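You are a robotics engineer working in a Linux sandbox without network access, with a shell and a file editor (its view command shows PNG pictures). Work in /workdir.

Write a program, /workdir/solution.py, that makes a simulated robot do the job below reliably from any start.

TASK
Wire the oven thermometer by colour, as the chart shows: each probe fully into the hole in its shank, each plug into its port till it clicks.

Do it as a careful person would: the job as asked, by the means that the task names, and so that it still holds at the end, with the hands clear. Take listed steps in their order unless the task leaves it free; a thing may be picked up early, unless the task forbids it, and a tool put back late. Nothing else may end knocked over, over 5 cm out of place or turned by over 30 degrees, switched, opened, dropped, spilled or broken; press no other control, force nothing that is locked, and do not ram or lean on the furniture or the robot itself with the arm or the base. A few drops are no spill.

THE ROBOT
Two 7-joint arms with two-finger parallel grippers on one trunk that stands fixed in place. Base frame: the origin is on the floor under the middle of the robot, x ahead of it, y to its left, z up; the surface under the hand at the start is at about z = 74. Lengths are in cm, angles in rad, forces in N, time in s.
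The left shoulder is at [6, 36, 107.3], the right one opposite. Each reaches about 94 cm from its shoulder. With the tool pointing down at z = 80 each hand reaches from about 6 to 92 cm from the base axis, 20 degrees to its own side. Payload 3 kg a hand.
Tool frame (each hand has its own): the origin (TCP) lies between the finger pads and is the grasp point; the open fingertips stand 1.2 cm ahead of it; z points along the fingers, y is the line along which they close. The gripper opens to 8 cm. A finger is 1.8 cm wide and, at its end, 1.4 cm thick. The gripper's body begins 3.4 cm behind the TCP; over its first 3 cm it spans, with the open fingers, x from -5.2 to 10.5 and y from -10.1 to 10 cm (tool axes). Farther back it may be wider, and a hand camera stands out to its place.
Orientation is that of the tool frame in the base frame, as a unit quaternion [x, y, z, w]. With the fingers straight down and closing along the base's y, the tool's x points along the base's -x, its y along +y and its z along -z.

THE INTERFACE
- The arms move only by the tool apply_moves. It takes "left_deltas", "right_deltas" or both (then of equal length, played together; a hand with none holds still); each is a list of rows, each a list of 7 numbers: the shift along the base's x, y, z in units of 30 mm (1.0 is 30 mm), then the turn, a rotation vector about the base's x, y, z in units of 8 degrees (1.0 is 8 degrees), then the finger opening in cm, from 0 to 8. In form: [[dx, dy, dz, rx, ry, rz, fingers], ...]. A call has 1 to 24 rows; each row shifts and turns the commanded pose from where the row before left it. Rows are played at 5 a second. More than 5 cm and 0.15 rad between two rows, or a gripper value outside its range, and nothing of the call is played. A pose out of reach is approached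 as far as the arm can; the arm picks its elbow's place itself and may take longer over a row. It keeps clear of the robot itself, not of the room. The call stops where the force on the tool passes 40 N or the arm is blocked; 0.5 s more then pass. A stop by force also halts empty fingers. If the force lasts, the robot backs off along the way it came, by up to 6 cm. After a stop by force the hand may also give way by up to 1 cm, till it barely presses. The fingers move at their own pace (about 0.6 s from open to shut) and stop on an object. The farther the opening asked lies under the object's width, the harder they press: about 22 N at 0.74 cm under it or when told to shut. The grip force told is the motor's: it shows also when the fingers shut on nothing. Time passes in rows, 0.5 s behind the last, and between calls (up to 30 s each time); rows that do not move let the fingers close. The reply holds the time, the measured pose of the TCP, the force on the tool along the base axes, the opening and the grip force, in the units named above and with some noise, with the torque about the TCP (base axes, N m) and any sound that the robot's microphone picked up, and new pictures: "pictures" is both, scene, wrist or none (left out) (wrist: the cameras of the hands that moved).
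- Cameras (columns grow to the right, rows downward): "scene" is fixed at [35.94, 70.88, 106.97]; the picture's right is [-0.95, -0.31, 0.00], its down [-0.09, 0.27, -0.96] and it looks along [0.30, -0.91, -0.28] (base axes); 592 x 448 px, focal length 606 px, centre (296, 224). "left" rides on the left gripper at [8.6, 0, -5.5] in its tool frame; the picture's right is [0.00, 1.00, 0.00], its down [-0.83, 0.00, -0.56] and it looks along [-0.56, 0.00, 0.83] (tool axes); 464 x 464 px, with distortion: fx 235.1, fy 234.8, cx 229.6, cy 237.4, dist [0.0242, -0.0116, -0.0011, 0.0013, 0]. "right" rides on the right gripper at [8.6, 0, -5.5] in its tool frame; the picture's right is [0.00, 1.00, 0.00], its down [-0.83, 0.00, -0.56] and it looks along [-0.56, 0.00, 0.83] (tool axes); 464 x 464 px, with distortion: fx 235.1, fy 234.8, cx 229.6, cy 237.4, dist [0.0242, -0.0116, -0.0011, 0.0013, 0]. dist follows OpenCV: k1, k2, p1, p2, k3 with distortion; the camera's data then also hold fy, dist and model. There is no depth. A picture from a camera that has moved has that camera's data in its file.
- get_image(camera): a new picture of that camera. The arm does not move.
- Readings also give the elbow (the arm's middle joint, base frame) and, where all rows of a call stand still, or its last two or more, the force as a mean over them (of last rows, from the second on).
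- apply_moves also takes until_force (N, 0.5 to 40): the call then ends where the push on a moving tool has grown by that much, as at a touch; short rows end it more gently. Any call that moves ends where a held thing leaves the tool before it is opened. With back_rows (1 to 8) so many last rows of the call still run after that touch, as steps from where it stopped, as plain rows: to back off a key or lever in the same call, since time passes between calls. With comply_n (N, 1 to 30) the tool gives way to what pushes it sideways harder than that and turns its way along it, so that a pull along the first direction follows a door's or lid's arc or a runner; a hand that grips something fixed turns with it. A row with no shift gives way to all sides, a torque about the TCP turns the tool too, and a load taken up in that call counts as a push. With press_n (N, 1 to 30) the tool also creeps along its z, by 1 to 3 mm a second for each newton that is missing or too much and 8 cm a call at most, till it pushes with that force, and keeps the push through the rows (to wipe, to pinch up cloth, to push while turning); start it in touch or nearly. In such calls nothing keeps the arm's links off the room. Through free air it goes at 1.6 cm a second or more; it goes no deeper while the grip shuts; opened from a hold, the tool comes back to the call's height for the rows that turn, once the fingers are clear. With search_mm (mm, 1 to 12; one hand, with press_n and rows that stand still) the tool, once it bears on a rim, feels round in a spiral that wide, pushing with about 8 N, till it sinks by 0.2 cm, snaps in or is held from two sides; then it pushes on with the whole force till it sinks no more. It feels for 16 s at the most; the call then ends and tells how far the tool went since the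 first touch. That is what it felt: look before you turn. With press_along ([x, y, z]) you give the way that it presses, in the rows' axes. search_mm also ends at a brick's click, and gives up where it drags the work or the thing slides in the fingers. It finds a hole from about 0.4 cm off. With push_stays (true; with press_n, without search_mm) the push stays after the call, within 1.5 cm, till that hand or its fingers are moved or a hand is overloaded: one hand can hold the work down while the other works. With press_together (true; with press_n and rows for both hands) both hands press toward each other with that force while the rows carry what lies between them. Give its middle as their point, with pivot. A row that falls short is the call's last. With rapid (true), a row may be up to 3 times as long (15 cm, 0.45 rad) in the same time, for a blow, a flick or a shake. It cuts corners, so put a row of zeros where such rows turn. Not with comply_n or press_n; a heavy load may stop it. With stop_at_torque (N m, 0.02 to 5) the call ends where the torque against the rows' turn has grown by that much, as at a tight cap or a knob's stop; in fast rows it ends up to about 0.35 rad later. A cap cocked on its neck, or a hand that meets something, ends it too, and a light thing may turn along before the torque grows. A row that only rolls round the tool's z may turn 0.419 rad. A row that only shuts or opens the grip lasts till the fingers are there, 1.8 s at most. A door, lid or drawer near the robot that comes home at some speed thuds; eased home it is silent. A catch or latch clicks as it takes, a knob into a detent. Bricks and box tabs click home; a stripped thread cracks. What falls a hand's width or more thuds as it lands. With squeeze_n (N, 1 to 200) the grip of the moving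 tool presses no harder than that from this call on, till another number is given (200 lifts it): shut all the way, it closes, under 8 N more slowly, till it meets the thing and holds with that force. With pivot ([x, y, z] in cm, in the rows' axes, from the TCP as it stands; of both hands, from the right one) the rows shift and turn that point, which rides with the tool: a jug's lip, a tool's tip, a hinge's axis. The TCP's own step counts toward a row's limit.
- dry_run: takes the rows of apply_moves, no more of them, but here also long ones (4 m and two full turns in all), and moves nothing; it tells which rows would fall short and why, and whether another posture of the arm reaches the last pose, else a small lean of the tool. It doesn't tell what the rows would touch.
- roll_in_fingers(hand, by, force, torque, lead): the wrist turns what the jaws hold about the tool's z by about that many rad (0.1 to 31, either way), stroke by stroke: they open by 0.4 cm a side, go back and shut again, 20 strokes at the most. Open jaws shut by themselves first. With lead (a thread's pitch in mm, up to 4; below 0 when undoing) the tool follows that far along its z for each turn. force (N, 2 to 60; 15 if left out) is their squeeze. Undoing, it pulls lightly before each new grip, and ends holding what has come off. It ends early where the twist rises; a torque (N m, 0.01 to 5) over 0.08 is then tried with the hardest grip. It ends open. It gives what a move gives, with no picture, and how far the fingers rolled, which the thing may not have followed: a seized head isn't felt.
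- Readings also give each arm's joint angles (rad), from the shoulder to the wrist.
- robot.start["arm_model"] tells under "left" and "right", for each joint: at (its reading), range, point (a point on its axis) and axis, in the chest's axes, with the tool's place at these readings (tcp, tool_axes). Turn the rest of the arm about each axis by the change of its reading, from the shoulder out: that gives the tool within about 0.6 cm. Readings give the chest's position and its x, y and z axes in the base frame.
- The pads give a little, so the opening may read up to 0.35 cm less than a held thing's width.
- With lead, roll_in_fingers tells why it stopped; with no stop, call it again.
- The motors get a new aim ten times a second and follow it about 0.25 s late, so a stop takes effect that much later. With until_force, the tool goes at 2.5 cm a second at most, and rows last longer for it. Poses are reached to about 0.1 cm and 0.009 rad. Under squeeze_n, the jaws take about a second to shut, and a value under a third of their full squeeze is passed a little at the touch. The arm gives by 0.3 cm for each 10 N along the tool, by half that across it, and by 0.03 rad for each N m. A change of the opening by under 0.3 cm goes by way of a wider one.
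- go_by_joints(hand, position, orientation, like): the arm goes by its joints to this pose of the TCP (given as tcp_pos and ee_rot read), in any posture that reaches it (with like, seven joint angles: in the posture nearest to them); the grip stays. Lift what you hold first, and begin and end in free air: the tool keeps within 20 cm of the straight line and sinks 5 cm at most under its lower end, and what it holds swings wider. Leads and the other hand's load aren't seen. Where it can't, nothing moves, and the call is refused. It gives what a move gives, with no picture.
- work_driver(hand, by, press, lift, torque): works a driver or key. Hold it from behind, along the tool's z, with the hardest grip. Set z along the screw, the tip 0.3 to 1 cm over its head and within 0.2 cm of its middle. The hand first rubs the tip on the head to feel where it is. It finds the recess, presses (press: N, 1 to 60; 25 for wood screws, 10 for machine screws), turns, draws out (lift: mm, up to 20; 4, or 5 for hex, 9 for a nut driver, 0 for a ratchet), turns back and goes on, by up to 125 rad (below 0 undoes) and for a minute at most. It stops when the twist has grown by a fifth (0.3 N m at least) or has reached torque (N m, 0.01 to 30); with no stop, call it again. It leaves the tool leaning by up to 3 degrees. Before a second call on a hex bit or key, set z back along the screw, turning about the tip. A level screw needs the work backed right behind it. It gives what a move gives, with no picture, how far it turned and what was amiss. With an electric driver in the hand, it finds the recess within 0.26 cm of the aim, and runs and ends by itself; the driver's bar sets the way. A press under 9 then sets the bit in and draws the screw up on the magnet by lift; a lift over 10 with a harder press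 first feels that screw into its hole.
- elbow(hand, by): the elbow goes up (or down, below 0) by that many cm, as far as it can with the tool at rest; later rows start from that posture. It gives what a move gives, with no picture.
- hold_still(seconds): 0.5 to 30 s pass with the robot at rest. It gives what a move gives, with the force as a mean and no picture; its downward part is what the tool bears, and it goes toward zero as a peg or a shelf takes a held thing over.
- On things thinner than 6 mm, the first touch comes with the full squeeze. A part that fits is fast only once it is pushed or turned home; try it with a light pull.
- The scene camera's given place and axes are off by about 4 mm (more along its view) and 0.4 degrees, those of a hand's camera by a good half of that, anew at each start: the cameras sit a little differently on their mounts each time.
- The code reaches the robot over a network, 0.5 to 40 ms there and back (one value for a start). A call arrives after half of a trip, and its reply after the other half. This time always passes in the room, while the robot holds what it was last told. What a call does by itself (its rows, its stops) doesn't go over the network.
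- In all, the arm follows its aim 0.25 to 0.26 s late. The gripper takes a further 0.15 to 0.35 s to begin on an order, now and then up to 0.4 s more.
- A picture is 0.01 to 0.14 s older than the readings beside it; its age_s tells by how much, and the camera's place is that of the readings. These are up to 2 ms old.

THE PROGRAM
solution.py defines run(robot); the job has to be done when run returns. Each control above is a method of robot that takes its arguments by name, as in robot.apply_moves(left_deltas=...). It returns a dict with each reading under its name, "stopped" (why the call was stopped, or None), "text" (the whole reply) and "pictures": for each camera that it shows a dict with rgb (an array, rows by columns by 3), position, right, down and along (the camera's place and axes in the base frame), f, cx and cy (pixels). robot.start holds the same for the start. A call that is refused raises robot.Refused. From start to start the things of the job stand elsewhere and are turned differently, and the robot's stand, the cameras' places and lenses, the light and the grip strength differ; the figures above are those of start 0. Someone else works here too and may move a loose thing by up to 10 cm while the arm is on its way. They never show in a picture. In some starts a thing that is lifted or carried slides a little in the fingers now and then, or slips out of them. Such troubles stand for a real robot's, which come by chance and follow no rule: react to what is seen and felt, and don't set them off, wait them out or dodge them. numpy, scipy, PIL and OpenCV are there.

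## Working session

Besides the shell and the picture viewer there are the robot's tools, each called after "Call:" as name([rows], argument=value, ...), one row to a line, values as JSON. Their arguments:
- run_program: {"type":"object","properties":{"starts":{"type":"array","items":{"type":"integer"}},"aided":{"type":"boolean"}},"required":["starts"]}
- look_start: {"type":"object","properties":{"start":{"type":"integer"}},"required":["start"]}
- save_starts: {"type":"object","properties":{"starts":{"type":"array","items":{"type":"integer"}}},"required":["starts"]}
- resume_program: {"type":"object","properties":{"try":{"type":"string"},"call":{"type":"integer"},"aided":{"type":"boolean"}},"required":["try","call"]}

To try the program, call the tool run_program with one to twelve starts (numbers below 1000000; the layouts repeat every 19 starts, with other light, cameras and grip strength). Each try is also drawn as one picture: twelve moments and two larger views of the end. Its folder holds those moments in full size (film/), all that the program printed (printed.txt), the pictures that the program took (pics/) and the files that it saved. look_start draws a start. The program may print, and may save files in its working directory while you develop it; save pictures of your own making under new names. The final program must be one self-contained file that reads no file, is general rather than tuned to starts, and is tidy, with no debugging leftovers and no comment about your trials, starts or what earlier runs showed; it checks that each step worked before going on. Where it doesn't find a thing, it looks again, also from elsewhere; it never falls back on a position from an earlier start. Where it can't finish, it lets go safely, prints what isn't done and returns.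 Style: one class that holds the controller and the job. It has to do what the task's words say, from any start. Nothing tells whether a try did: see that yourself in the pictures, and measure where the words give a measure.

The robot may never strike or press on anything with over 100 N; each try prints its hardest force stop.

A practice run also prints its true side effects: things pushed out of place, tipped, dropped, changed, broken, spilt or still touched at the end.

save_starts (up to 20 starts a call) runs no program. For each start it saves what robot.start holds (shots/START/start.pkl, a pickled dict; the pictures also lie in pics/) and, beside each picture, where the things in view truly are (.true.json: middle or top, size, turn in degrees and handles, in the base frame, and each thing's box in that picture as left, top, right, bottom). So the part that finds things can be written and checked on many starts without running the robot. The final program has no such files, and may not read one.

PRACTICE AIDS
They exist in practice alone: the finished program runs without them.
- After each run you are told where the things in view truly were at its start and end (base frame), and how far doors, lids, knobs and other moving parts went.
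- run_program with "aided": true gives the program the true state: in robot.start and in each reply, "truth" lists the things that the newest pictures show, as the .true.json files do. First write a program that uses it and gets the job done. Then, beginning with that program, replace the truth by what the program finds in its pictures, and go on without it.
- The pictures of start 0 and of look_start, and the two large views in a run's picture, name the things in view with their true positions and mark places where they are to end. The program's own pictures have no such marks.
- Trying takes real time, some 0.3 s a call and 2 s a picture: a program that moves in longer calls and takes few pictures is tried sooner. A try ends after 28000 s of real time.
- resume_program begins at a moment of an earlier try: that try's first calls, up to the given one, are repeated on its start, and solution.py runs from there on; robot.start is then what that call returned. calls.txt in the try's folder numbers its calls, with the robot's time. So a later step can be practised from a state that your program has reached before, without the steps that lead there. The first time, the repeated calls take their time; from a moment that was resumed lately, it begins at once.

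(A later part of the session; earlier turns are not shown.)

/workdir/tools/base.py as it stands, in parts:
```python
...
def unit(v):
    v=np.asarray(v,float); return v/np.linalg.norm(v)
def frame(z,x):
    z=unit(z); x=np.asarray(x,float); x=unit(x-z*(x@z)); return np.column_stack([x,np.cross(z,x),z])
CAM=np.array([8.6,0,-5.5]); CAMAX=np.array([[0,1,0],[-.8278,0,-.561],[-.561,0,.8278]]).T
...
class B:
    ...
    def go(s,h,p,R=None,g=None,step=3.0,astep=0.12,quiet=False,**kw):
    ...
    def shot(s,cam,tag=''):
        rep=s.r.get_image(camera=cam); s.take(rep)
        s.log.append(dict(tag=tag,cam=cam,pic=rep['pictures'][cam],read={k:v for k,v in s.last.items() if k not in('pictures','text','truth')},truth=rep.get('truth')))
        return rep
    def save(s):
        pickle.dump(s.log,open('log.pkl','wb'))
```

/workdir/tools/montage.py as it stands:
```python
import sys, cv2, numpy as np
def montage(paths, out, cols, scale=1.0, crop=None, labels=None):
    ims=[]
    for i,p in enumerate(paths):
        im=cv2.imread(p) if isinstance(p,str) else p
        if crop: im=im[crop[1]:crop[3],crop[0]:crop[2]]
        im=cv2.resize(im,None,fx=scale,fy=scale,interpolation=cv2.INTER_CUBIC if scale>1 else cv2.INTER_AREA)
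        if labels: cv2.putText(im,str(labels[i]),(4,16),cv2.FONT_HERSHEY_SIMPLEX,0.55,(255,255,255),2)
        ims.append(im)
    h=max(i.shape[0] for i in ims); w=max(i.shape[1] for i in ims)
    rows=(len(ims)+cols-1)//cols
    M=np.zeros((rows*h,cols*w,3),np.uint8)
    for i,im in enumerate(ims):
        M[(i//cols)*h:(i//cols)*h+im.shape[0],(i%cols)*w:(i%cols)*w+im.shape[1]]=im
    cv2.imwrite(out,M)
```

```bash
cd /workdir; ls -R runs/002_start0 | head -50; cut -c1-400 runs/002_start0/printed.txt | head -32; cat runs/002_start0/calls.txt | cut -c1-200 | head -8; python3 -c "
import sys,glob; sys.path.insert(0,'tools')
from montage import *
f=sorted(glob.glob('runs/002_start0/pics/*.png')); print(f)
f=[x for x in f if '000_' not in x]
montage(f,'view/a.png',3,scale=1.3)
"
```

```text
runs/002_start0:
calls.txt
film
film.png
log.pkl
pics
printed.txt
solution.py

runs/002_start0/film:
00_0s.png
01_0s.png
02_5s.png
03_5s.png
04_6s.png
05_6s.png
06_14s.png
07_14s.png
08_20s.png
09_20s.png
10_20s.png
11_20s.png

runs/002_start0/pics:
000_left.json
000_left.png
000_right.json
000_right.png
000_scene.json
000_scene.png
005_right.json
005_right.png
007_right.json
007_right.png
008_scene.json
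008_scene.png
009_left.json
009_left.png
015_left.json
015_left.png
018_left.json
018_left.png
022_left.json
022_left.png
dict_keys(['stopped', 'text', 'time', 'left_tcp_pos', 'left_ee_rot', 'left_contact_force', 'left_torque', 'left_grip_width', 'left_finger_force', 'left_joint angles', 'left_elbow', 'right_tcp_pos', 'right_ee_rot', 'right_contact_force', 'right_torque', 'right_grip_width', 'right_finger_force', 'right_joint angles', 'right_elbow', 'chest position', 'chest axes', 'truth', 'pictures', 'arm_model'])
[{'name': 'red probe lead', 'centre': [61.5, 17.1, 74.2], 'corners': [[50.8, 19.8, 74.6], [51.7, 14.6, 74.6], [70.4, 16.1, 74.2], [69.9, 19.6, 74.2]], 'top_z': 74.6}, {'name': 'red plug', 'centre': [48.8, 21.0, 74.6], 'size': [1.2, 1.2, 5.0], 'yaw': 59.0, 'tilt': 90, 'foot_top_z': [74.0, 75.3]}, {'name': 'red probe', 'centre': [48.1, 16.7, 74.6], 'size': [1.2, 1.2, 8.6], 'yaw': 59.0, 'tilt': 90, '
go left t=1.6 to [50 12 92] err [ 0.   -0.07 -0.02] rot [0.11 0.   0.  ] F [-0.8, -0.3, 0.8] w 1.19 ff 0.1 q [0.311, 0.099, 0.188, 2.382, -0.033, 0.661, 0.525] stop None
time: 1.6
left_tcp_pos: [50.0, 11.93, 91.98]
left_ee_rot: [0.0, 1.0, 0.001, 0.0]
left_contact_force: [-0.8, -0.3, 0.8]
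left_torque: [-0.04, -0.02, 0.01]
left_grip_width: 1.19
left_finger_force: 0.1
left_joint angles: [0.311, 0.099, 0.188, 2.382, -0.033, 0.661, 0.525]
left_elbow: [15.93, 30.89, 137.96]
right_tcp_pos: [58.13, -25.17, 107.02]
right_ee_rot: [0.0, 1.0, 0.0, 0.0]
right_contact_force: [-0.8, -0.1, 1.0]
right_torque: [-0.01, 0.0, 0.01]
right_grip_width: 7.97
right_finger_force: 0.0
right_joint angles: [0.12, -0.042, 0.082, 2.122, 0.003, 1.061, 0.201]
right_elbow: [12.73, -34.49, 139.43]
left joints allow a turn about the tool's z of: [4.189, -1.571]
chest position: [-0.03, 0.02, 107.31]
chest axes: [[1.0, 0.0, 0.0002], [0.0, 1.0, -0.0001], [-0.0002, 0.0001, 1.0]]
dict_keys(['stopped', 'text', 'time', 'left_tcp_pos', 'left_ee_rot', 'left_contact_force', 'left_torque', 'left_grip_width', 'left_finger_force', 'left_joint angles', 'left_elbow', 'right_tcp_pos', 'right_ee_rot', 'right_contact_force', 'right_torque', 'right_grip_width', 'right_finger_force', 'right_joint angles', 'right_elbow', "left joints allow a turn about the tool's z of", 'chest position', 
[ 47.    -4.62 100.03] [[ 0.   -1.    0.  ]
 [-0.56  0.    0.83]
 [-0.83 -0.   -0.56]]
{'stopped': None, 'text': 'every row is in reach', 'every row is in reach': '', 'truth': [{'name': 'red probe lead', 'centre': [61.5, 17.1, 74.2], 'corners': [[50.8, 19.8, 74.6], [51.7, 14.6, 74.6], [70.4, 16.1, 74.2], [69.9, 19.6, 74.2]], 'top_z': 74.6}, {'name': 'red plug', 'centre': [48.8, 21.0, 74.6], 'size': [1.2, 1.2, 5.0], 'yaw': 59.0, 'tilt': 90, 'foot_top_z': [74.0, 75.3]}, {'name': 'red 
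go right t=5.1 to [ 47.    -4.62 100.03] err [ 0.01 -0.13  0.08] rot [0.05 0.1  0.33] F [-0.8, -0.9, -0.1] w 7.97 ff 0.2 q [0.532, -0.056, -0.068, 2.471, 1.436, 0.843, -2.218] stop None
taken dict_keys(['stopped', 'text', 'taken', 'truth', 'pictures'])
go right t=6.4 to [48.    3.38 96.03] err [ 0.04 -0.03  0.09] rot [ 0.59 -0.57 -0.48] F [-3.0, -5.6, 3.7] w 7.97 ff 0.0 q [0.606, 0.157, 0.019, 2.311, 1.632, 0.733, -2.307] stop None
go right t=9.9 to [ 50 -25 100] err [ 0.04  0.04 -0.15] rot [ 0.57  0.57 -0.34] F [0.3, -0.9, 0.3] w 7.97 ff 0.0 q [0.155, -0.18, 0.087, 2.473, 0.037, 0.855, 0.22] stop None
1 1.6 s apply_moves
2 1.6 s dry_run
3 5.1 s apply_moves
4 5.1 s get_image
5 6.4 s apply_moves
6 6.4 s get_image
7 6.4 s get_image
8 6.4 s get_image
['runs/002_start0/pics/000_left.png', 'runs/002_start0/pics/000_right.png', 'runs/002_start0/pics/000_scene.png', 'runs/002_start0/pics/005_right.png', 'runs/002_start0/pics/007_right.png', 'runs/002_start0/pics/008_scene.png', 'runs/002_start0/pics/009_left.png', 'runs/002_start0/pics/015_left.png', 'runs/002_start0/pics/018_left.png', 'runs/002_start0/pics/022_left.png']
```

View /workdir/view/a.png

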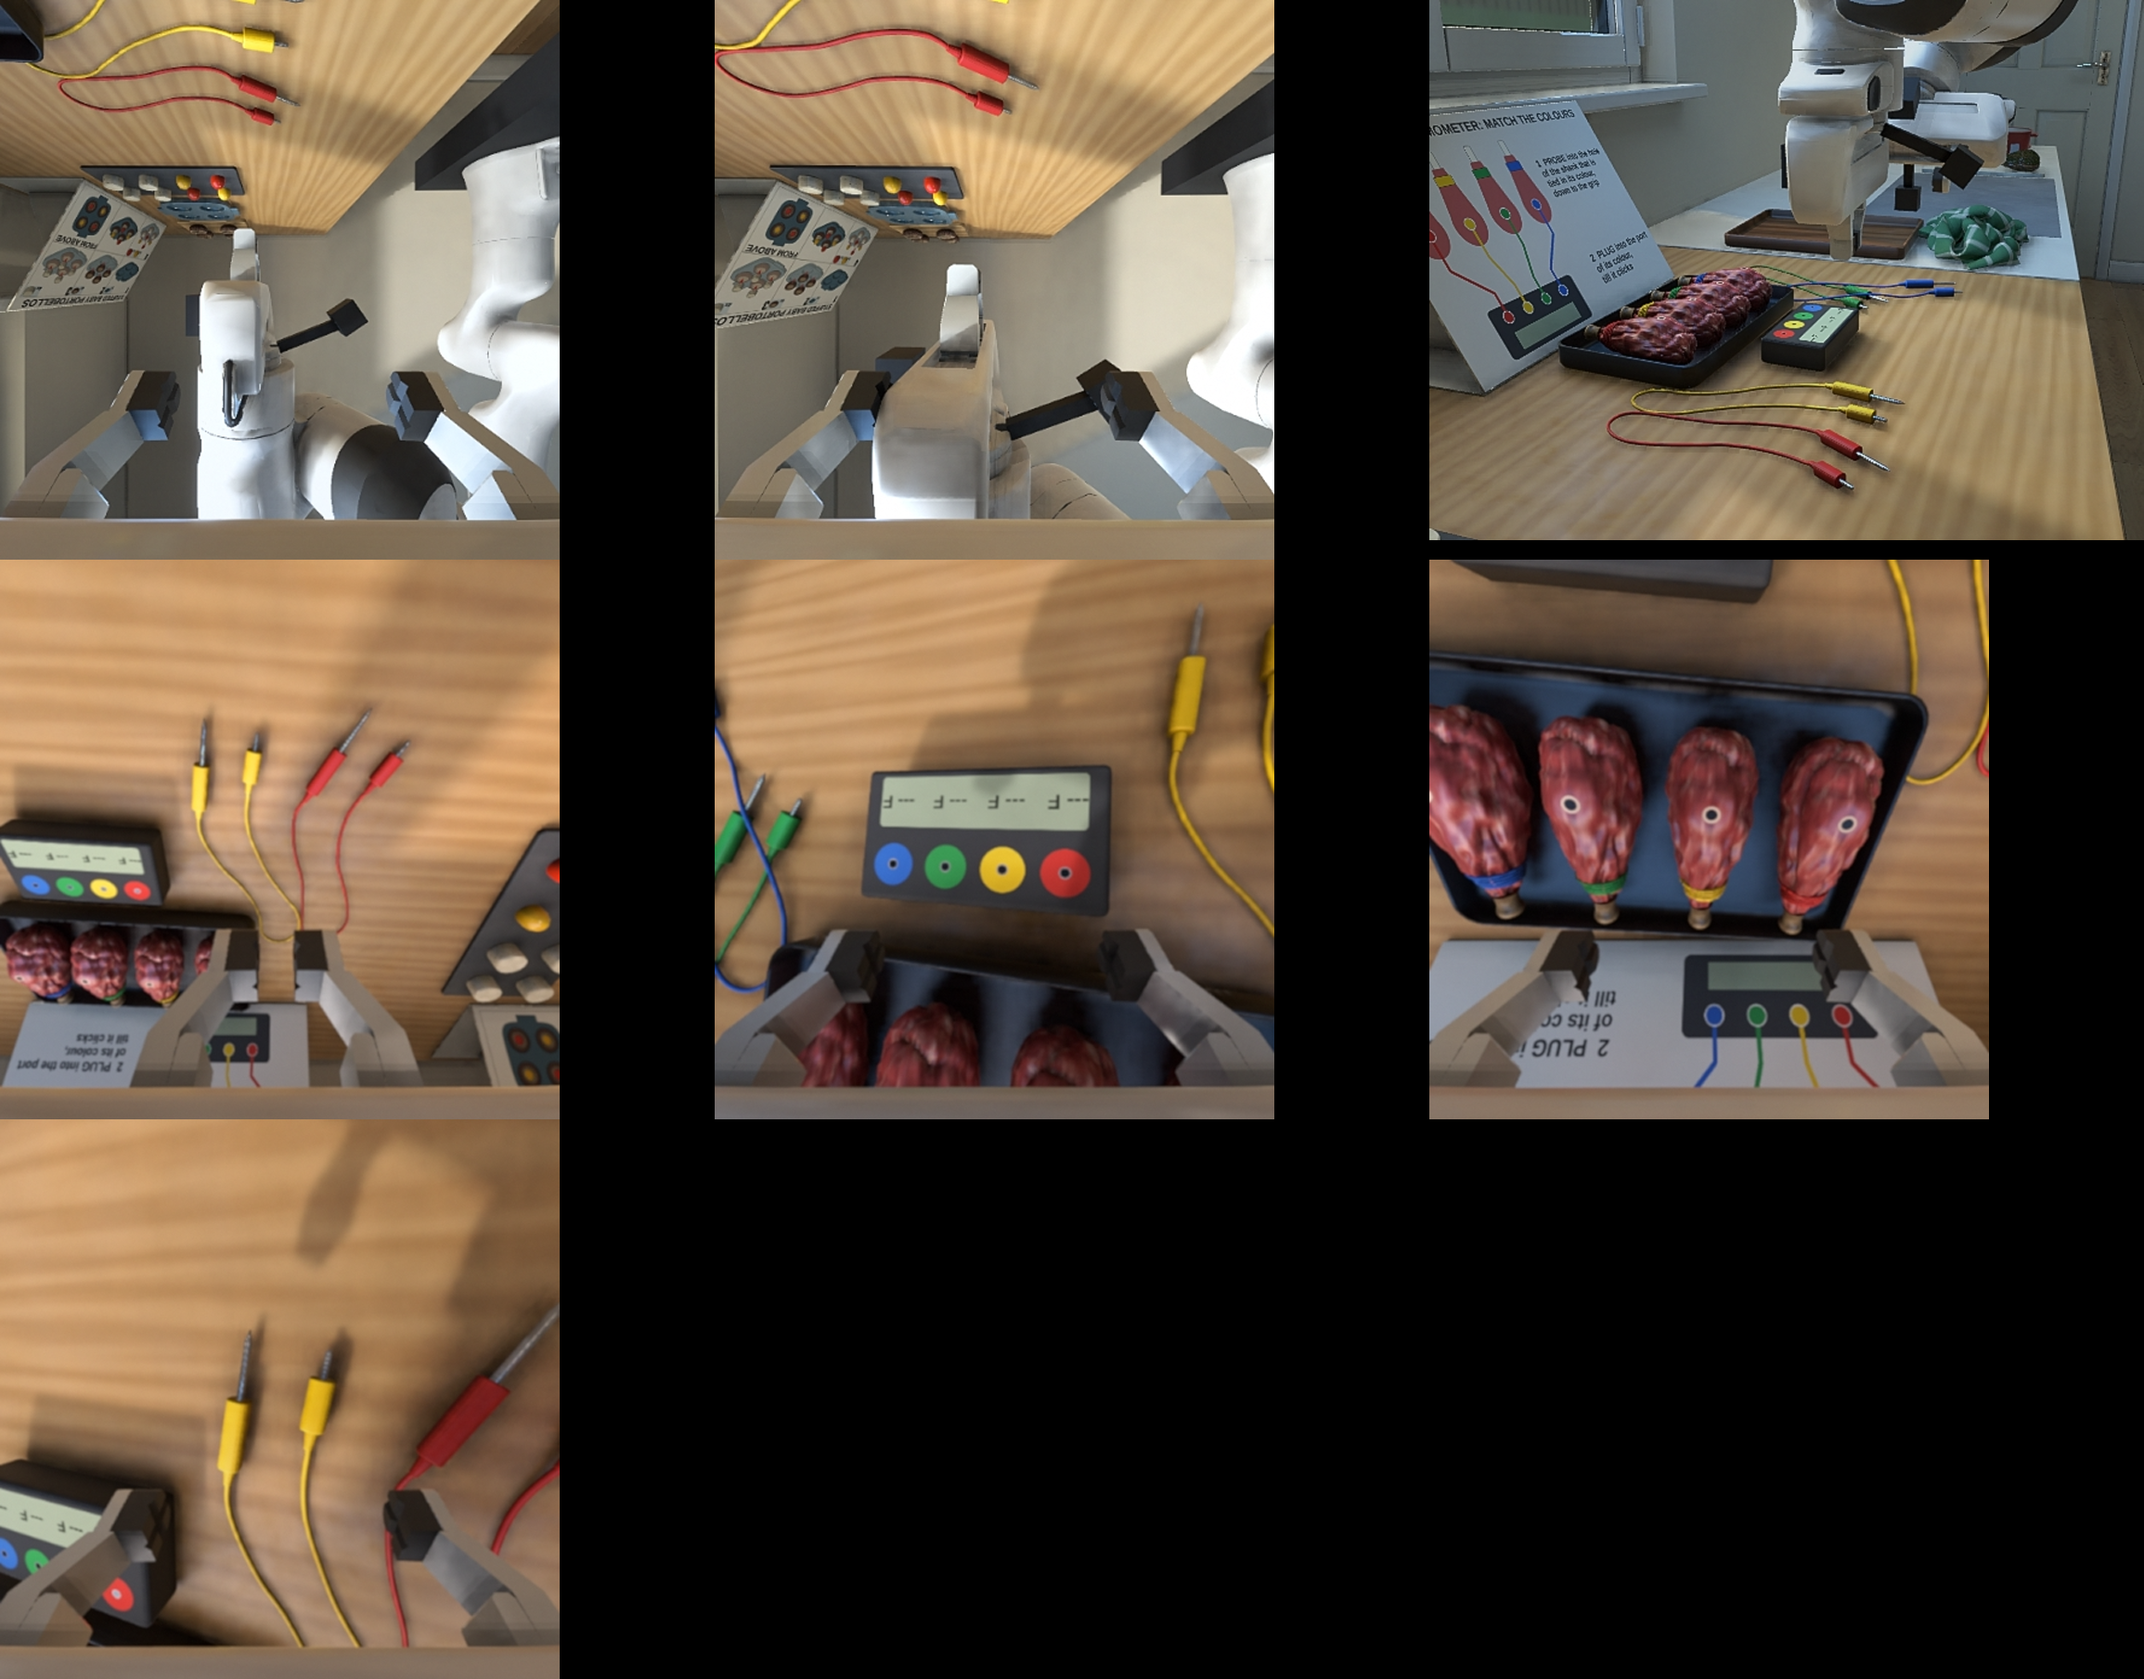

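```bash
cd /workdir; cat > tools/geo.py <<'EOF'
import numpy as np, cv2, pickle
from scipy.spatial.transform import Rotation as Rot
np.set_printoptions(precision=2, suppress=True, linewidth=200)
def project(pic,P):
    P=np.asarray(P,float); d=P-pic['position']
    z=d@pic['along']; x=d@pic['right']/z; y=d@pic['down']/z
    k=pic.get('dist',np.zeros(5)); r2=x*x+y*y; s=1+k[0]*r2+k[1]*r2*r2+k[4]*r2**3
    xd=x*s+2*k[2]*x*y+k[3]*(r2+2*x*x); yd=y*s+k[2]*(r2+2*y*y)+2*k[3]*x*y
    return np.stack([pic['cx']+pic['f']*xd,pic['cy']+pic.get('fy',pic['f'])*yd],-1)
def plane_view(pic,o,ex,ey,xr,yr,s,grid=1):
    xs=np.arange(xr[0],xr[1],1/s); ys=np.arange(yr[0],yr[1],1/s)
    P=np.array(o)+xs[None,:,None]*np.array(ex)+ys[:,None,None]*np.array(ey)
    uv=project(pic,P).astype(np.float32)
    im=cv2.remap(pic['rgb'][...,::-1].copy(),uv[...,0],uv[...,1],cv2.INTER_CUBIC)
    if grid:
        ov=im.copy()
        for x in range(int(np.ceil(xr[0])),int(xr[1])+1):
            cv2.line(ov,(int((x-xr[0])*s),0),(int((x-xr[0])*s),im.shape[0]),(0,255,0) if x else (0,0,255),1); cv2.putText(im,str(x),(int((x-xr[0])*s)+2,12),0,.4,(0,0,255),1)
        for y in range(int(np.ceil(yr[0])),int(yr[1])+1):
            cv2.line(ov,(0,int((y-yr[0])*s)),(im.shape[1],int((y-yr[0])*s)),(0,255,0) if y else (0,0,255),1); cv2.putText(im,str(y),(2,int((y-yr[0])*s)-2),0,.4,(0,0,255),1)
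        im=cv2.addWeighted(im,.7,ov,.3,0)
    return im
EOF
python3 -c "
import sys; sys.path.insert(0,'tools')
from geo import *; from montage import *
L=pickle.load(open('runs/002_start0/log.pkl','rb'))
ims=[]
for i,yo in ((0,0),(2,0)):
    e=L[i]; p=np.array(e['read']['left_tcp_pos']); R=Rot.from_quat(e['read']['left_ee_rot']).as_matrix()
    ims.append(plane_view(e['pic'],p+yo*R[:,1],R[:,0],R[:,2],(-8,13),(-14,3),40))
e=L[6]; 
a=np.radians(79-90); ims.append(plane_view(e['pic'],[49.4,5.9,74.62],[np.cos(a),np.sin(a),0],[np.sin(a),-np.cos(a),0],(-6,6),(-6,2),70))
e=L[1]; p=np.array(e['read']['left_tcp_pos']); R=Rot.from_quat(e['read']['left_ee_rot']).as_matrix()
ims.append(plane_view(e['pic'],p-2.0*R[:,1],R[:,0],R[:,2],(-6,4),(-6,2),84))
montage(ims,'view/a.png',2)
"
```

```text
(no output)
```

View /workdir/view/a.png

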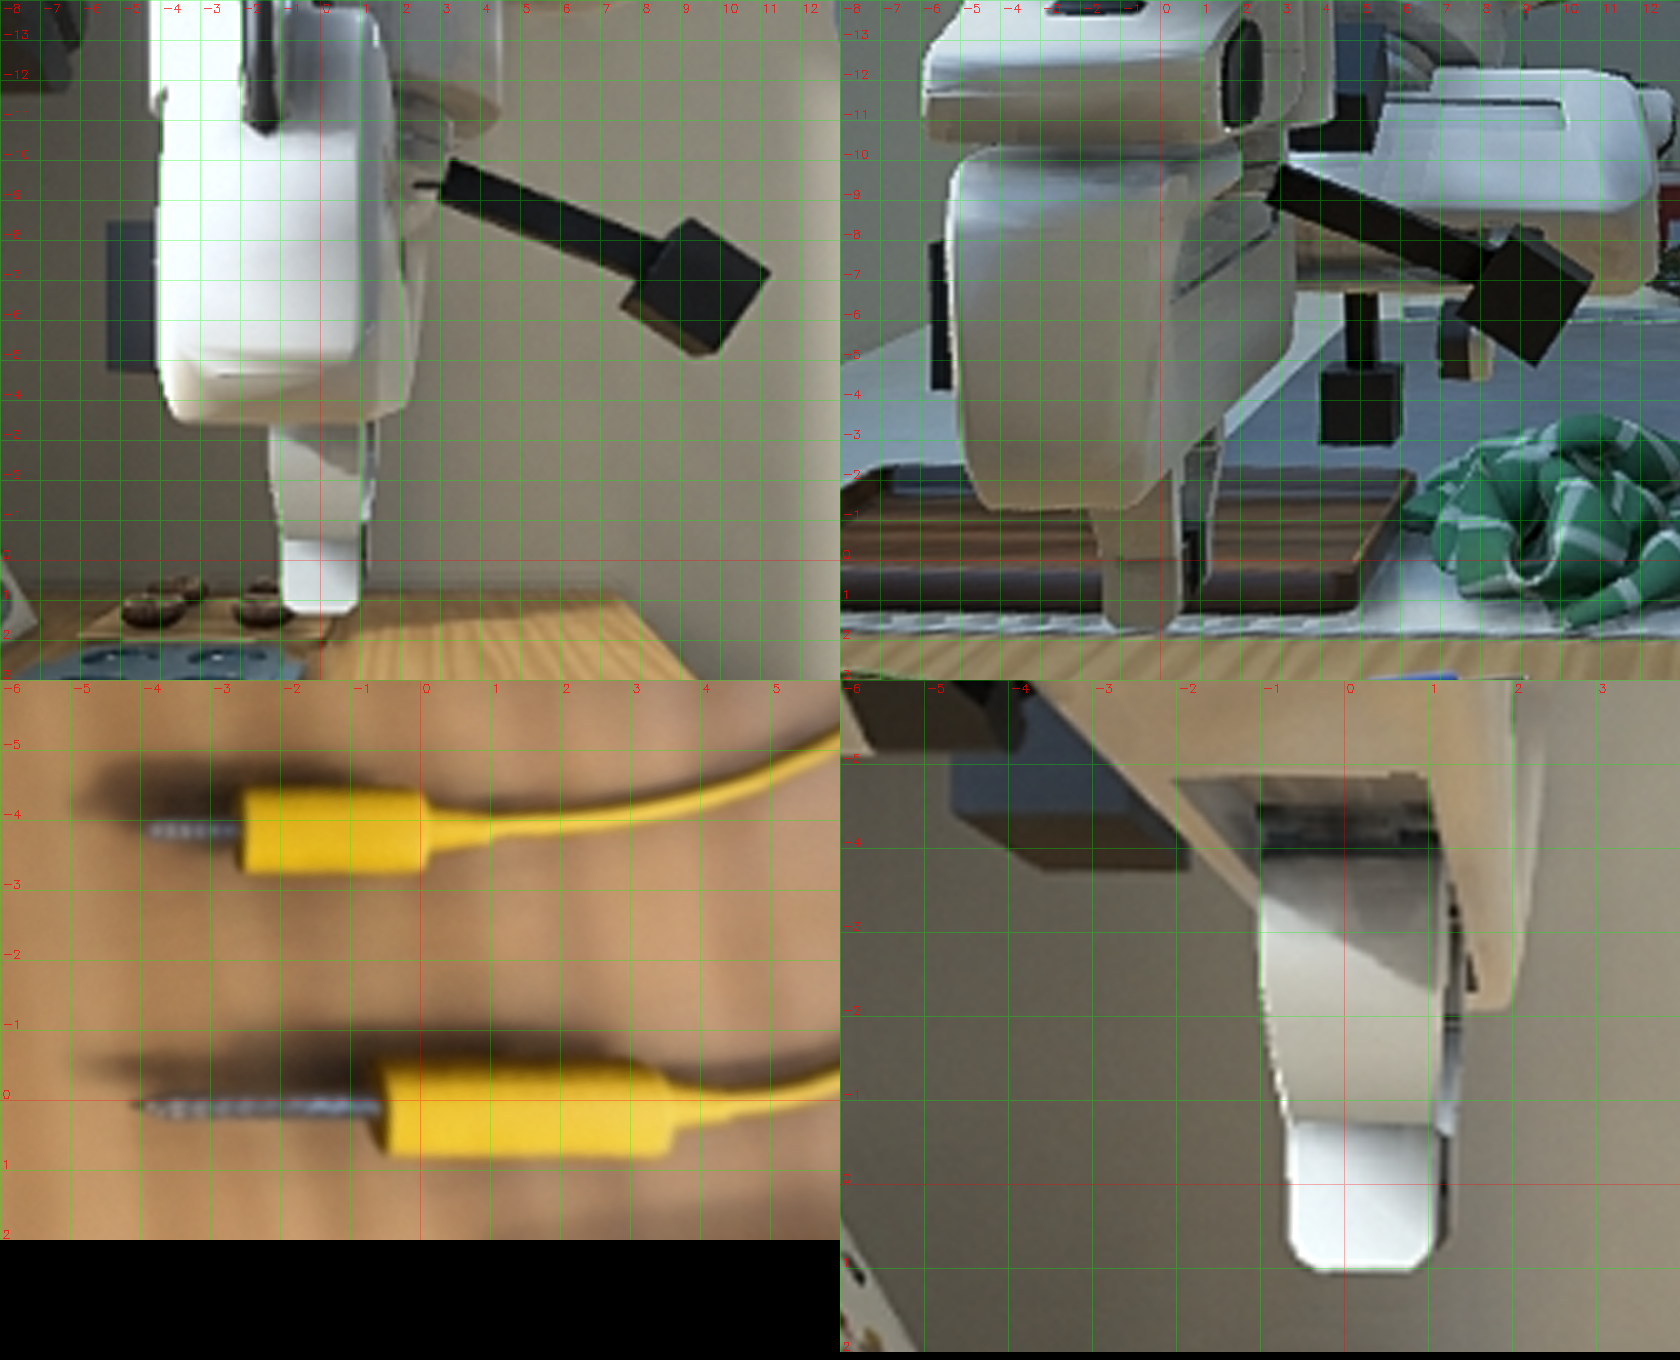

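```bash
cd /workdir; cat > tools/kin.py <<'EOF'
import numpy as np
from scipy.spatial.transform import Rotation as Rot
def rodr(a,t):
    K=np.array([[0,-a[2],a[1]],[a[2],0,-a[0]],[-a[1],a[0],0]]); return np.eye(3)+np.sin(t)*K+(1-np.cos(t))*K@K
class Arm:
    def __init__(s,start,h):
        m=start['arm_model'][h]; s.at=np.array(m['at']); s.rng=np.array(m['range'])
        C=np.array(start['chest axes']).T; c=np.array(start['chest position'])
        s.pt=np.array(m['point'])@C.T+c; s.ax=np.array(m['axis'])@C.T; s.ax/=np.linalg.norm(s.ax,axis=1)[:,None]
        s.tcp=C@np.array(m['tcp'])+c; s.R0=Rot.from_matrix(C@np.array(m['tool_axes']).T).as_matrix()
    def fk(s,q):
        R=np.eye(3); t=np.zeros(3); P=[];A=[]
        for i in range(7):
            P.append(R@s.pt[i]+t); A.append(R@s.ax[i])
            Ri=rodr(s.ax[i],q[i]-s.at[i]); t=t+R@(s.pt[i]-Ri@s.pt[i]); R=R@Ri
        return R@s.tcp+t,R@s.R0,np.array(P),np.array(A)
    def ik(s,p,R,q,it=60):
        q=np.array(q,float)
        for _ in range(it):
            p1,R1,P,A=s.fk(q); e=np.r_[(p-p1)/30,Rot.from_matrix(R@R1.T).as_rotvec()]
            if np.linalg.norm(e)<1e-3: return q,True
            J=np.vstack([np.cross(A,p1-P).T/30,A.T])
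            dq=J.T@np.linalg.solve(J@J.T+2e-3*np.eye(6),e); dq*=min(1,.4/np.abs(dq).max())
            q=np.clip(q+dq,s.rng[:,0]+.03,s.rng[:,1]-.03)
        return q,False
EOF
cat > /tmp/e2.py <<'EOF'
def tool(yaw,tilt):
    a=np.radians(yaw); t=np.radians(tilt); f=np.array([np.cos(a),np.sin(a),0]); up=np.array([0,0,1.])
    return frame(f*np.sin(t)-up*np.cos(t),-f*np.cos(t)-up*np.sin(t))
def run(robot):
    b=B(robot)
    T=b.truth
    c=np.mean([T[k]['centre'] for k in T if k in('red-tied lamb shank','blue-tied lamb shank')],0)+[-7,0,1.5]
    print(c)
    D=tool(0,0)
    try:
        for h,sg in(('left',1),('right',-1)):
            o='left' if h=='right' else 'right'
            b.go(o,[45,-sg*32,102],D,g=8)
            for yaw,tilt,dist in [(0,0,21),(-30,-15,19),(-75,0,20),(-55,25,21),(0,20,21),(35,5,21)]:
                R=tool(sg*yaw,tilt); al=R@CAMAX[:,2]; dn=R@CAMAX[:,1]
                d=unit(al-0.1*dn)
                p=c-d*dist-R@CAM
                b.go(h,p,R); b.shot(h,'cal')
            b.go(h,[50,sg*25,100],D)
    finally:
        b.save()
EOF
cat tools/base.py /tmp/e2.py > solution.py
```

```text
(no output)
```

Call:
run_program(starts=[0], aided=true)

```text
start 0: the program ran to its end; ended at 32 s after 28 calls; force stops 0; side effects: none; picture: runs/003_start0/film.png
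truly, at the start (base frame, cm): red probe lead middle [61.5, 17.1, 74.2]; red plug middle [48.8, 21.0, 74.6], turned 59.0 degrees; red probe middle [48.1, 16.7, 74.6], turned 59.0 degrees; yellow probe lead middle [62.1, 10.3, 74.2]; yellow plug middle [48.6, 10.1, 74.6], turned 79.0 degrees; yellow probe middle [49.4, 5.9, 74.6], turned 79.0 degrees; green probe lead middle [68.5, -29.6, 74.2]; green plug middle [56.8, -20.8, 74.6], turned 60.0 degrees; green probe middle [56.2, -25.0, 74.6], turned 60.0 degrees; blue probe lead middle [59.6, -25.8, 74.5]; blue plug middle [45.6, -29.5, 74.6], turned 111.0 degrees; blue probe middle [48.5, -32.7, 74.6], turned 110.0 degrees; red-tied lamb shank middle [75.0, 5.1, 77.2], turned -4.0 degrees; blue-tied lamb shank middle [73.5, -15.2, 77.2], turned -4.0 degrees; oven thermometer middle [58.2, -5.6, 75.6], turned -94.0 degrees; red tomato half middle [58.5, 40.3, 75.7], turned 90.0 degrees
truly, at the end (base frame, cm): red probe lead middle [61.5, 17.1, 74.2]; red plug middle [48.8, 21.0, 74.6], turned 59.0 degrees; red probe middle [48.1, 16.7, 74.6], turned 59.0 degrees; yellow probe lead middle [62.1, 10.3, 74.2]; yellow plug middle [48.6, 10.1, 74.6], turned 79.0 degrees; yellow probe middle [49.4, 5.9, 74.6], turned 79.0 degrees; green probe lead middle [68.5, -29.6, 74.2]; green plug middle [56.8, -20.8, 74.6], turned 60.0 degrees; green probe middle [56.2, -25.0, 74.6], turned 60.0 degrees; blue probe lead middle [59.6, -25.8, 74.5]; blue plug middle [45.6, -29.5, 74.6], turned 111.0 degrees; blue probe middle [48.5, -32.7, 74.6], turned 110.0 degrees; oven thermometer middle [58.2, -5.6, 75.6], turned -94.0 degrees; blue-tied lamb shank middle [73.5, -15.2, 77.2], turned -4.0 degrees; yellow tomato half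 middle [65.1, 40.3, 75.7], turned 90.0 degrees; green-tied lamb shank middle [74.0, -8.4, 77.2], turned -4.0 degrees
-6.29 89.64] err [-0.51  0.35  0.23] rot [-0.61 -1.49  2.72] F [-0.6, 0.2, 0.0] w 8.0 ff 0.1 q [0.525, 1.257, 0.211, 0.464, -0.171, 1.662, 0.143] stop None
go left t=8.2 to [67.01 -4.16 90.79] err [-0.05 -0.05  0.11] rot [0.16 0.02 0.21] F [-0.8, 0.0, 0.7] w 8.0 ff 0.1 q [0.356, 0.763, 0.307, 1.391, -0.248, 1.026, -0.595] stop None
go left t=9.8 to [63.38  0.47 89.87] err [-0.01  0.02 -0.01] rot [-0.2  -0.15 -0.02] F [-1.0, 0.0, -0.7] w 8.0 ff 0.0 q [0.126, 0.525, 0.426, 2.025, -0.005, 0.241, -0.497] stop None
go left t=12.1 to [61.51 -5.05 90.41] err [ 0.01  0.04 -0.07] rot [-0.25  0.19  0.07] F [-0.3, 0.4, 0.6] w 8.0 ff 0.0 q [0.925, 0.545, -0.288, 1.874, -0.148, 0.475, 0.824] stop None
go left t=13.8 to [65.19 -6.49 91.5 ] err [-0.04 -0.01 -0.11] rot [0.18 0.12 0.21] F [0.7, -0.1, 0.8] w 8.0 ff 0.2 q [0.85, 0.73, -0.274, 1.436, 0.119, 0.972, 1.192] stop None
go left t=16.8 to [ 50  25 100] err [ 0.03 -0.13  0.03] rot [-0.11 -0.11 -0.57] F [0.3, -0.2, -0.7] w 8.0 ff 0.1 q [0.618, -0.199, -0.368, 2.478, -0.093, 0.85, 0.307] stop None
go left t=17.9 to [ 45  32 102] err [ 0.05  0.2  -0.03] rot [-0.11 -0.11  0.  ] F [0.2, -0.4, -0.3] w 8.0 ff 0.0 q [0.534, -0.45, -0.435, 2.634, -0.229, 0.934, 0.276] stop None
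go right t=20.8 to [65.86 -5.05 91.67] err [-0.02  0.09 -0.13] rot [-0.11  0.11  0.11] F [-0.7, -1.3, 0.2] w 7.97 ff 0.1 q [0.321, 0.559, 0.183, 1.695, -0.126, 0.901, 0.553] stop None
go right t=22.4 to [69.39 -3.81 89.64] err [-0.03 -0.13  0.07] rot [ 0.36 -0.15 -0.11] F [0.0, -0.3, -0.5] w 7.97 ff 0.0 q [0.319, 0.894, 0.243, 1.138, -0.194, 1.391, 0.035] stop None
go right t=24.3 to [67.01 -5.94 90.79] err [ 0.07 -0.02  0.03] rot [-0.25 -0.05 -0.11] F [-0.2, 0.3, 0.3] w 7.97 ff 0.1 q [0.119, 0.62, 0.398, 1.662, -0.293, 0.92, -0.675] stop None
go right t=25.8 to [ 63.38 -10.57  89.87] err [-0.09  0.13 -0.04] rot [ 0.08 -0.34 -0.14] F [-0.2, 0.5, 0.3] w 7.97 ff 0.0 q [-0.194, 0.452, 0.595, 2.19, 0.051, 0.208, -0.7] stop None
go right t=28.2 to [61.51 -5.05 90.41] err [ 0.12 -0.03 -0.07] rot [ 0.04 -0.04 -0.23] F [0.0, 0.6, 0.6] w 7.97 ff 0.0 q [0.78, 0.403, -0.271, 2.11, -0.225, 0.349, 0.75] stop None
go right t=29.9 to [65.19 -3.61 91.5 ] err [-0.11  0.15  0.09] rot [0.42 0.19 0.32] F [0.5, -0.1, 0.7] w 7.97 ff 0.1 q [0.73, 0.546, -0.241, 1.737, 0.072, 0.836, 1.082] stop None
go right t=32.4 to [ 50 -25 100] err [ 0.04 -0.11  0.09] rot [ 0.   -0.34  0.23] F [0.1, -0.2, 0.6] w 7.97 ff 0.1 q [0.548, -0.199, -0.302, 2.482, -0.082, 0.845, 0.302] stop None
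```

```bash
cd /workdir; python3 -c "
import sys; sys.path.insert(0,'tools')
from geo import *; from montage import *
L=pickle.load(open('runs/003_start0/log.pkl','rb'))
montage([e['pic']['rgb'][...,::-1].copy() for e in L],'view/a.png',4,scale=0.9)
print([e['pic']['age_s'] for e in L])
for e in L:
    h=e['cam']; p=np.array(e['read'][h+'_tcp_pos']); R=Rot.from_quat(e['read'][h+'_ee_rot']).as_matrix(); q=e['pic']
    np.set_printoptions(precision=4)
    print(h,R.T@(q['position']-p),R.T@q['along'],R.T@q['right'])
"
```

```text
[0.044, 0.026, 0.035, 0.021, 0.03, 0.039, 0.024, 0.043, 0.028, 0.048, 0.043, 0.029]
left [ 8.6308 -0.0721 -5.3029] [-0.5612 -0.0001  0.8277] [-0.0012  1.     -0.0007]
left [ 8.558  -0.0935 -5.3013] [-0.5616 -0.001   0.8275] [0.0005 0.9999 0.0015]
left [ 8.5188 -0.0598 -5.2861] [-0.5632 -0.0013  0.8263] [-0.0001  1.      0.0016]
left [ 8.5932 -0.0789 -5.3136] [-0.5607 -0.001   0.828 ] [0.0007 1.     0.0016]
left [ 8.6598 -0.0561 -5.3194] [-0.5607  0.0005  0.828 ] [0.0015 1.     0.0004]
left [ 8.6468 -0.0136 -5.3342] [-0.5609 -0.0006  0.8279] [-0.0009  0.9999  0.0003]
right [ 8.5007  0.0163 -5.353 ] [-0.5611 -0.0003  0.8278] [-0.0005  1.     -0.0001]
right [ 8.4616 -0.0169 -5.3805] [-0.5603  0.0008  0.8282] [-0.0001  1.     -0.001 ]
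right [ 8.5432 -0.0229 -5.3657] [-0.562   0.0016  0.8271] [-0.0007  1.0001 -0.0023]
right [ 8.5477 -0.0358 -5.3598] [-0.561   0.0012  0.8278] [ 0.0006  1.     -0.0011]
right [ 8.5601  0.0126 -5.3357] [-0.5623  0.0007  0.827 ] [ 0.0009  1.     -0.0001]
right [ 8.5395  0.0445 -5.3732] [-0.5604 -0.0014  0.8282] [0.0001 0.9999 0.0018]
```

View /workdir/view/a.png

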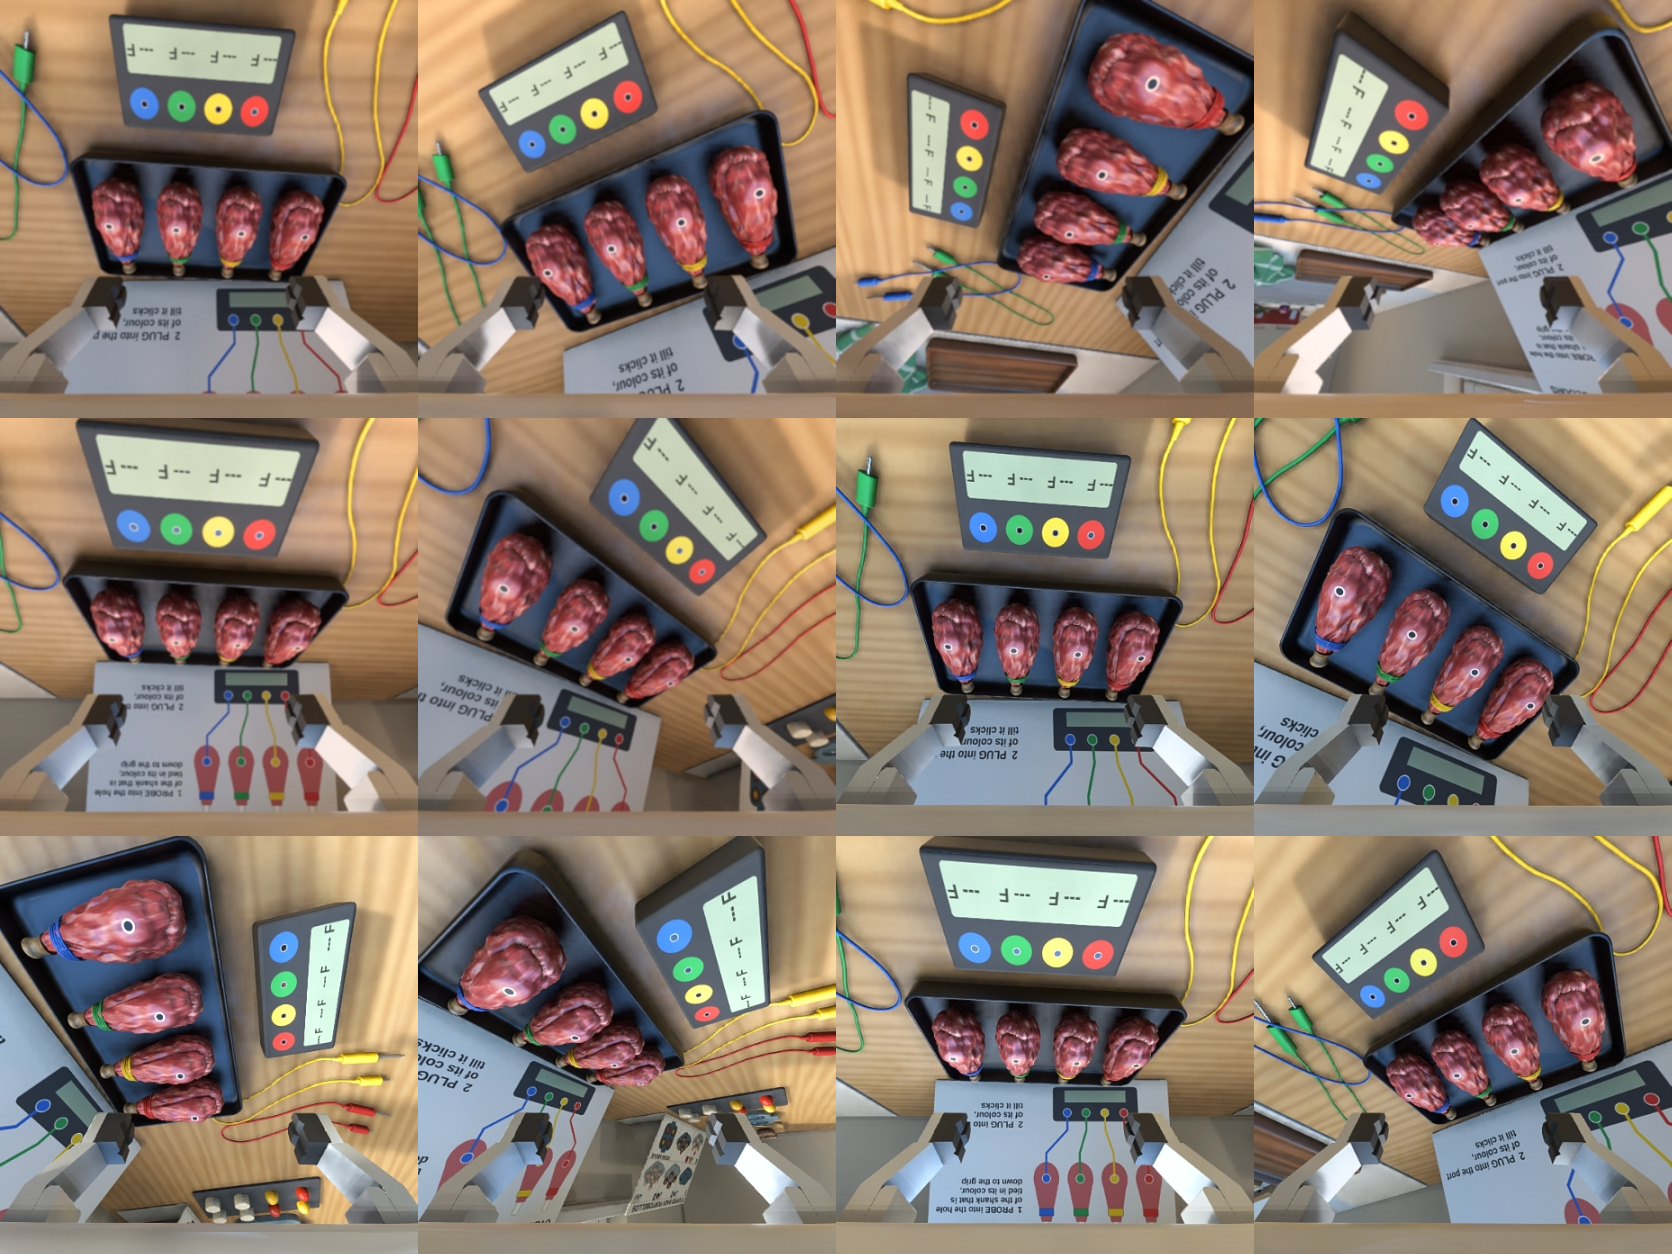

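```bash
cd /workdir; cat > /tmp/cs.py <<'EOF'
import sys,json; sys.path.insert(0,'tools')
from geo import *
rows={}
def feat(px):
    px=np.asarray(px,float); hsv=cv2.cvtColor(px.reshape(1,1,3).astype(np.float32)/255,cv2.COLOR_RGB2HSV)[0,0]
    l=np.log(px+8); return [((hsv[0]+60)%360)-60,hsv[1],hsv[2],l[0]-l[1],l[1]-l[2]]
for s in range(19):
    d=pickle.load(open(f'shots/{s}/start.pkl','rb')); T={}
    for c in ('scene','left','right'):
        for t in json.load(open(f'shots/{s}/pics/000_{c}.true.json'))['things']: T[t['name']]=t
    for cam in('left','right'):
        pic=d['pictures'][cam]; im=pic['rgb']; tab=np.median(im[20:200,150:400].reshape(-1,3),0); ft=np.array(feat(tab))
        rows.setdefault('table',[]).append(list(ft)+[0,0])
        def samp(P,name):
            uv=project(pic,P)
            if not(5<uv[0]<458 and 5<uv[1]<300): return
            u,v=np.round(uv).astype(int); w=im[v-2:v+3,u-2:u+3].reshape(-1,3).astype(float)
            sat=(w.max(1)-w.min(1))/w.max(1); px=w[np.argsort(sat)[-8]]
            f=np.array(feat(px)); rows.setdefault(name,[]).append(list(f)+list(f[3:]-ft[3:]))
        for n,t in T.items():
            if n.endswith('probe'):
                a=np.radians(t['yaw']-90); samp(np.array(t['centre'])+1.5*np.array([np.cos(a),np.sin(a),0]),n)
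            if 'shank' in n: samp(np.array(t['centre'])+[-3,0,2],'meat')
            if 'therm' in n:
                a=np.radians(t['yaw']+90); ex=np.array([np.cos(a),np.sin(a),0]); ey=np.array([-ex[1],ex[0],0])
                for k,c in enumerate(['blue','green','yellow','red']): samp(np.array(t['centre'])+[0,0,1.6]+2*ex+(3*k-4.5+.65)*ey,c+' port')
print('hue sat val a b da db')
for n,r in sorted(rows.items()):
    r=np.array(r); print(n,len(r)); print('   ',np.percentile(r,3,0),np.median(r,0),np.percentile(r,97,0))
EOF
python3 /tmp/cs.py
```

```text
hue sat val a b da db
blue port 24
    [215.78   0.49   0.43  -0.71  -0.77  -0.83  -0.91] [219.31   0.69   0.88  -0.55  -0.54  -0.7   -0.75] [222.44   0.79   0.99  -0.25  -0.37  -0.34  -0.53]
blue probe 18
    [216.86   0.72   0.67  -0.79  -0.74  -0.88  -0.9 ] [219.94   0.76   0.92  -0.67  -0.67  -0.79  -0.84] [221.12   0.8    1.    -0.56  -0.59  -0.68  -0.78]
green port 24
    [140.01   0.4    0.32  -1.02   0.04  -1.16  -0.12] [145.8    0.61   0.64  -0.88   0.39  -1.02   0.2 ] [173.1    0.67   0.81  -0.45   0.51  -0.54   0.29]
green probe 18
    [140.66   0.61   0.47  -1.09   0.33  -1.21   0.17] [146.38   0.65   0.63  -0.96   0.41  -1.07   0.24] [152.17   0.7    0.72  -0.86   0.5   -1.     0.34]
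meat 72
    [-41.12   0.16   0.32   0.1   -0.21  -0.02  -0.4 ] [-19.84   0.28   0.71   0.31  -0.14   0.17  -0.33] [273.73   0.43   0.88   0.53  -0.01   0.41  -0.25]
red port 20
    [-7.58  0.55  0.58  0.75 -0.14  0.63 -0.31] [-1.57  0.64  0.82  0.96 -0.04  0.82 -0.24] [ 1.45  0.7   0.95  1.08  0.05  0.89 -0.18]
red probe 18
    [-4.36  0.61  0.63  0.88 -0.11  0.7  -0.34] [-1.39  0.66  0.73  1.   -0.04  0.81 -0.27] [ 1.65  0.69  0.93  1.09  0.04  0.89 -0.22]
table 38
    [24.94  0.21  0.52  0.08  0.14  0.    0.  ] [32.36  0.31  0.66  0.15  0.2   0.    0.  ] [37.03  0.41  0.79  0.23  0.27  0.    0.  ]
yellow port 22
    [48.58  0.53  0.67  0.    0.69 -0.14  0.48] [53.4   0.66  0.91  0.08  0.91 -0.07  0.71] [60.    0.76  1.    0.14  1.22 -0.    1.  ]
yellow probe 21
    [36.76  0.64  0.54  0.05  0.87 -0.14  0.61] [48.8   0.71  0.84  0.14  1.   -0.03  0.78] [55.04  0.8   0.97  0.35  1.23  0.13  1.01]
```

```bash
cd /workdir; python3 -c "
import sys; sys.path.insert(0,'tools')
from geo import *
d=pickle.load(open('shots/0/start.pkl','rb'))
for c in ('left','right'):
    a=d['pictures'][c]['rgb']; b=cv2.imread(f'shots/0/pics/000_{c}.png')[...,::-1]
    print(a.dtype,np.abs(a.astype(int)-b).max(),a[40,300],b[40,300],a[100,330],a[255,120])
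"
```

```text
uint8 0 [171 131  91] [171 131  91] [199 148 103] [129  72  77]
uint8 0 [224 196 152] [224 196 152] [183 160 128] [87 70 66]
```

```bash
cd /workdir; python3 -c "
import sys; sys.path.insert(0,'tools')
from geo import *
for s in range(0,19,2):
  d=pickle.load(open(f'shots/{s}/start.pkl','rb'))
  print(s,[np.median(d['pictures'][c]['rgb'][20:200,150:400].reshape(-1,3),0) for c in ('left','right')])
print(cv2.cvtColor(np.array([[[190,140,95]]],np.float32)/255,cv2.COLOR_RGB2HSV))
"
```

```text
0 [array([180., 139., 100.]), array([179., 162., 135.])]
2 [array([159., 124.,  94.]), array([155., 139., 120.])]
4 [array([143., 120.,  99.]), array([153., 133., 109.])]
6 [array([194., 163., 132.]), array([192., 164., 134.])]
8 [array([184., 145., 110.]), array([167., 145., 123.])]
10 [array([220., 181., 137.]), array([183., 163., 134.])]
12 [array([158., 134., 105.]), array([178., 157., 128.])]
14 [array([184., 147., 117.]), array([179., 157., 135.])]
16 [array([164., 140., 109.]), array([201., 176., 144.])]
18 [array([174., 146., 112.]), array([192., 167., 130.])]
[[[28.42  0.5   0.75]]]
```

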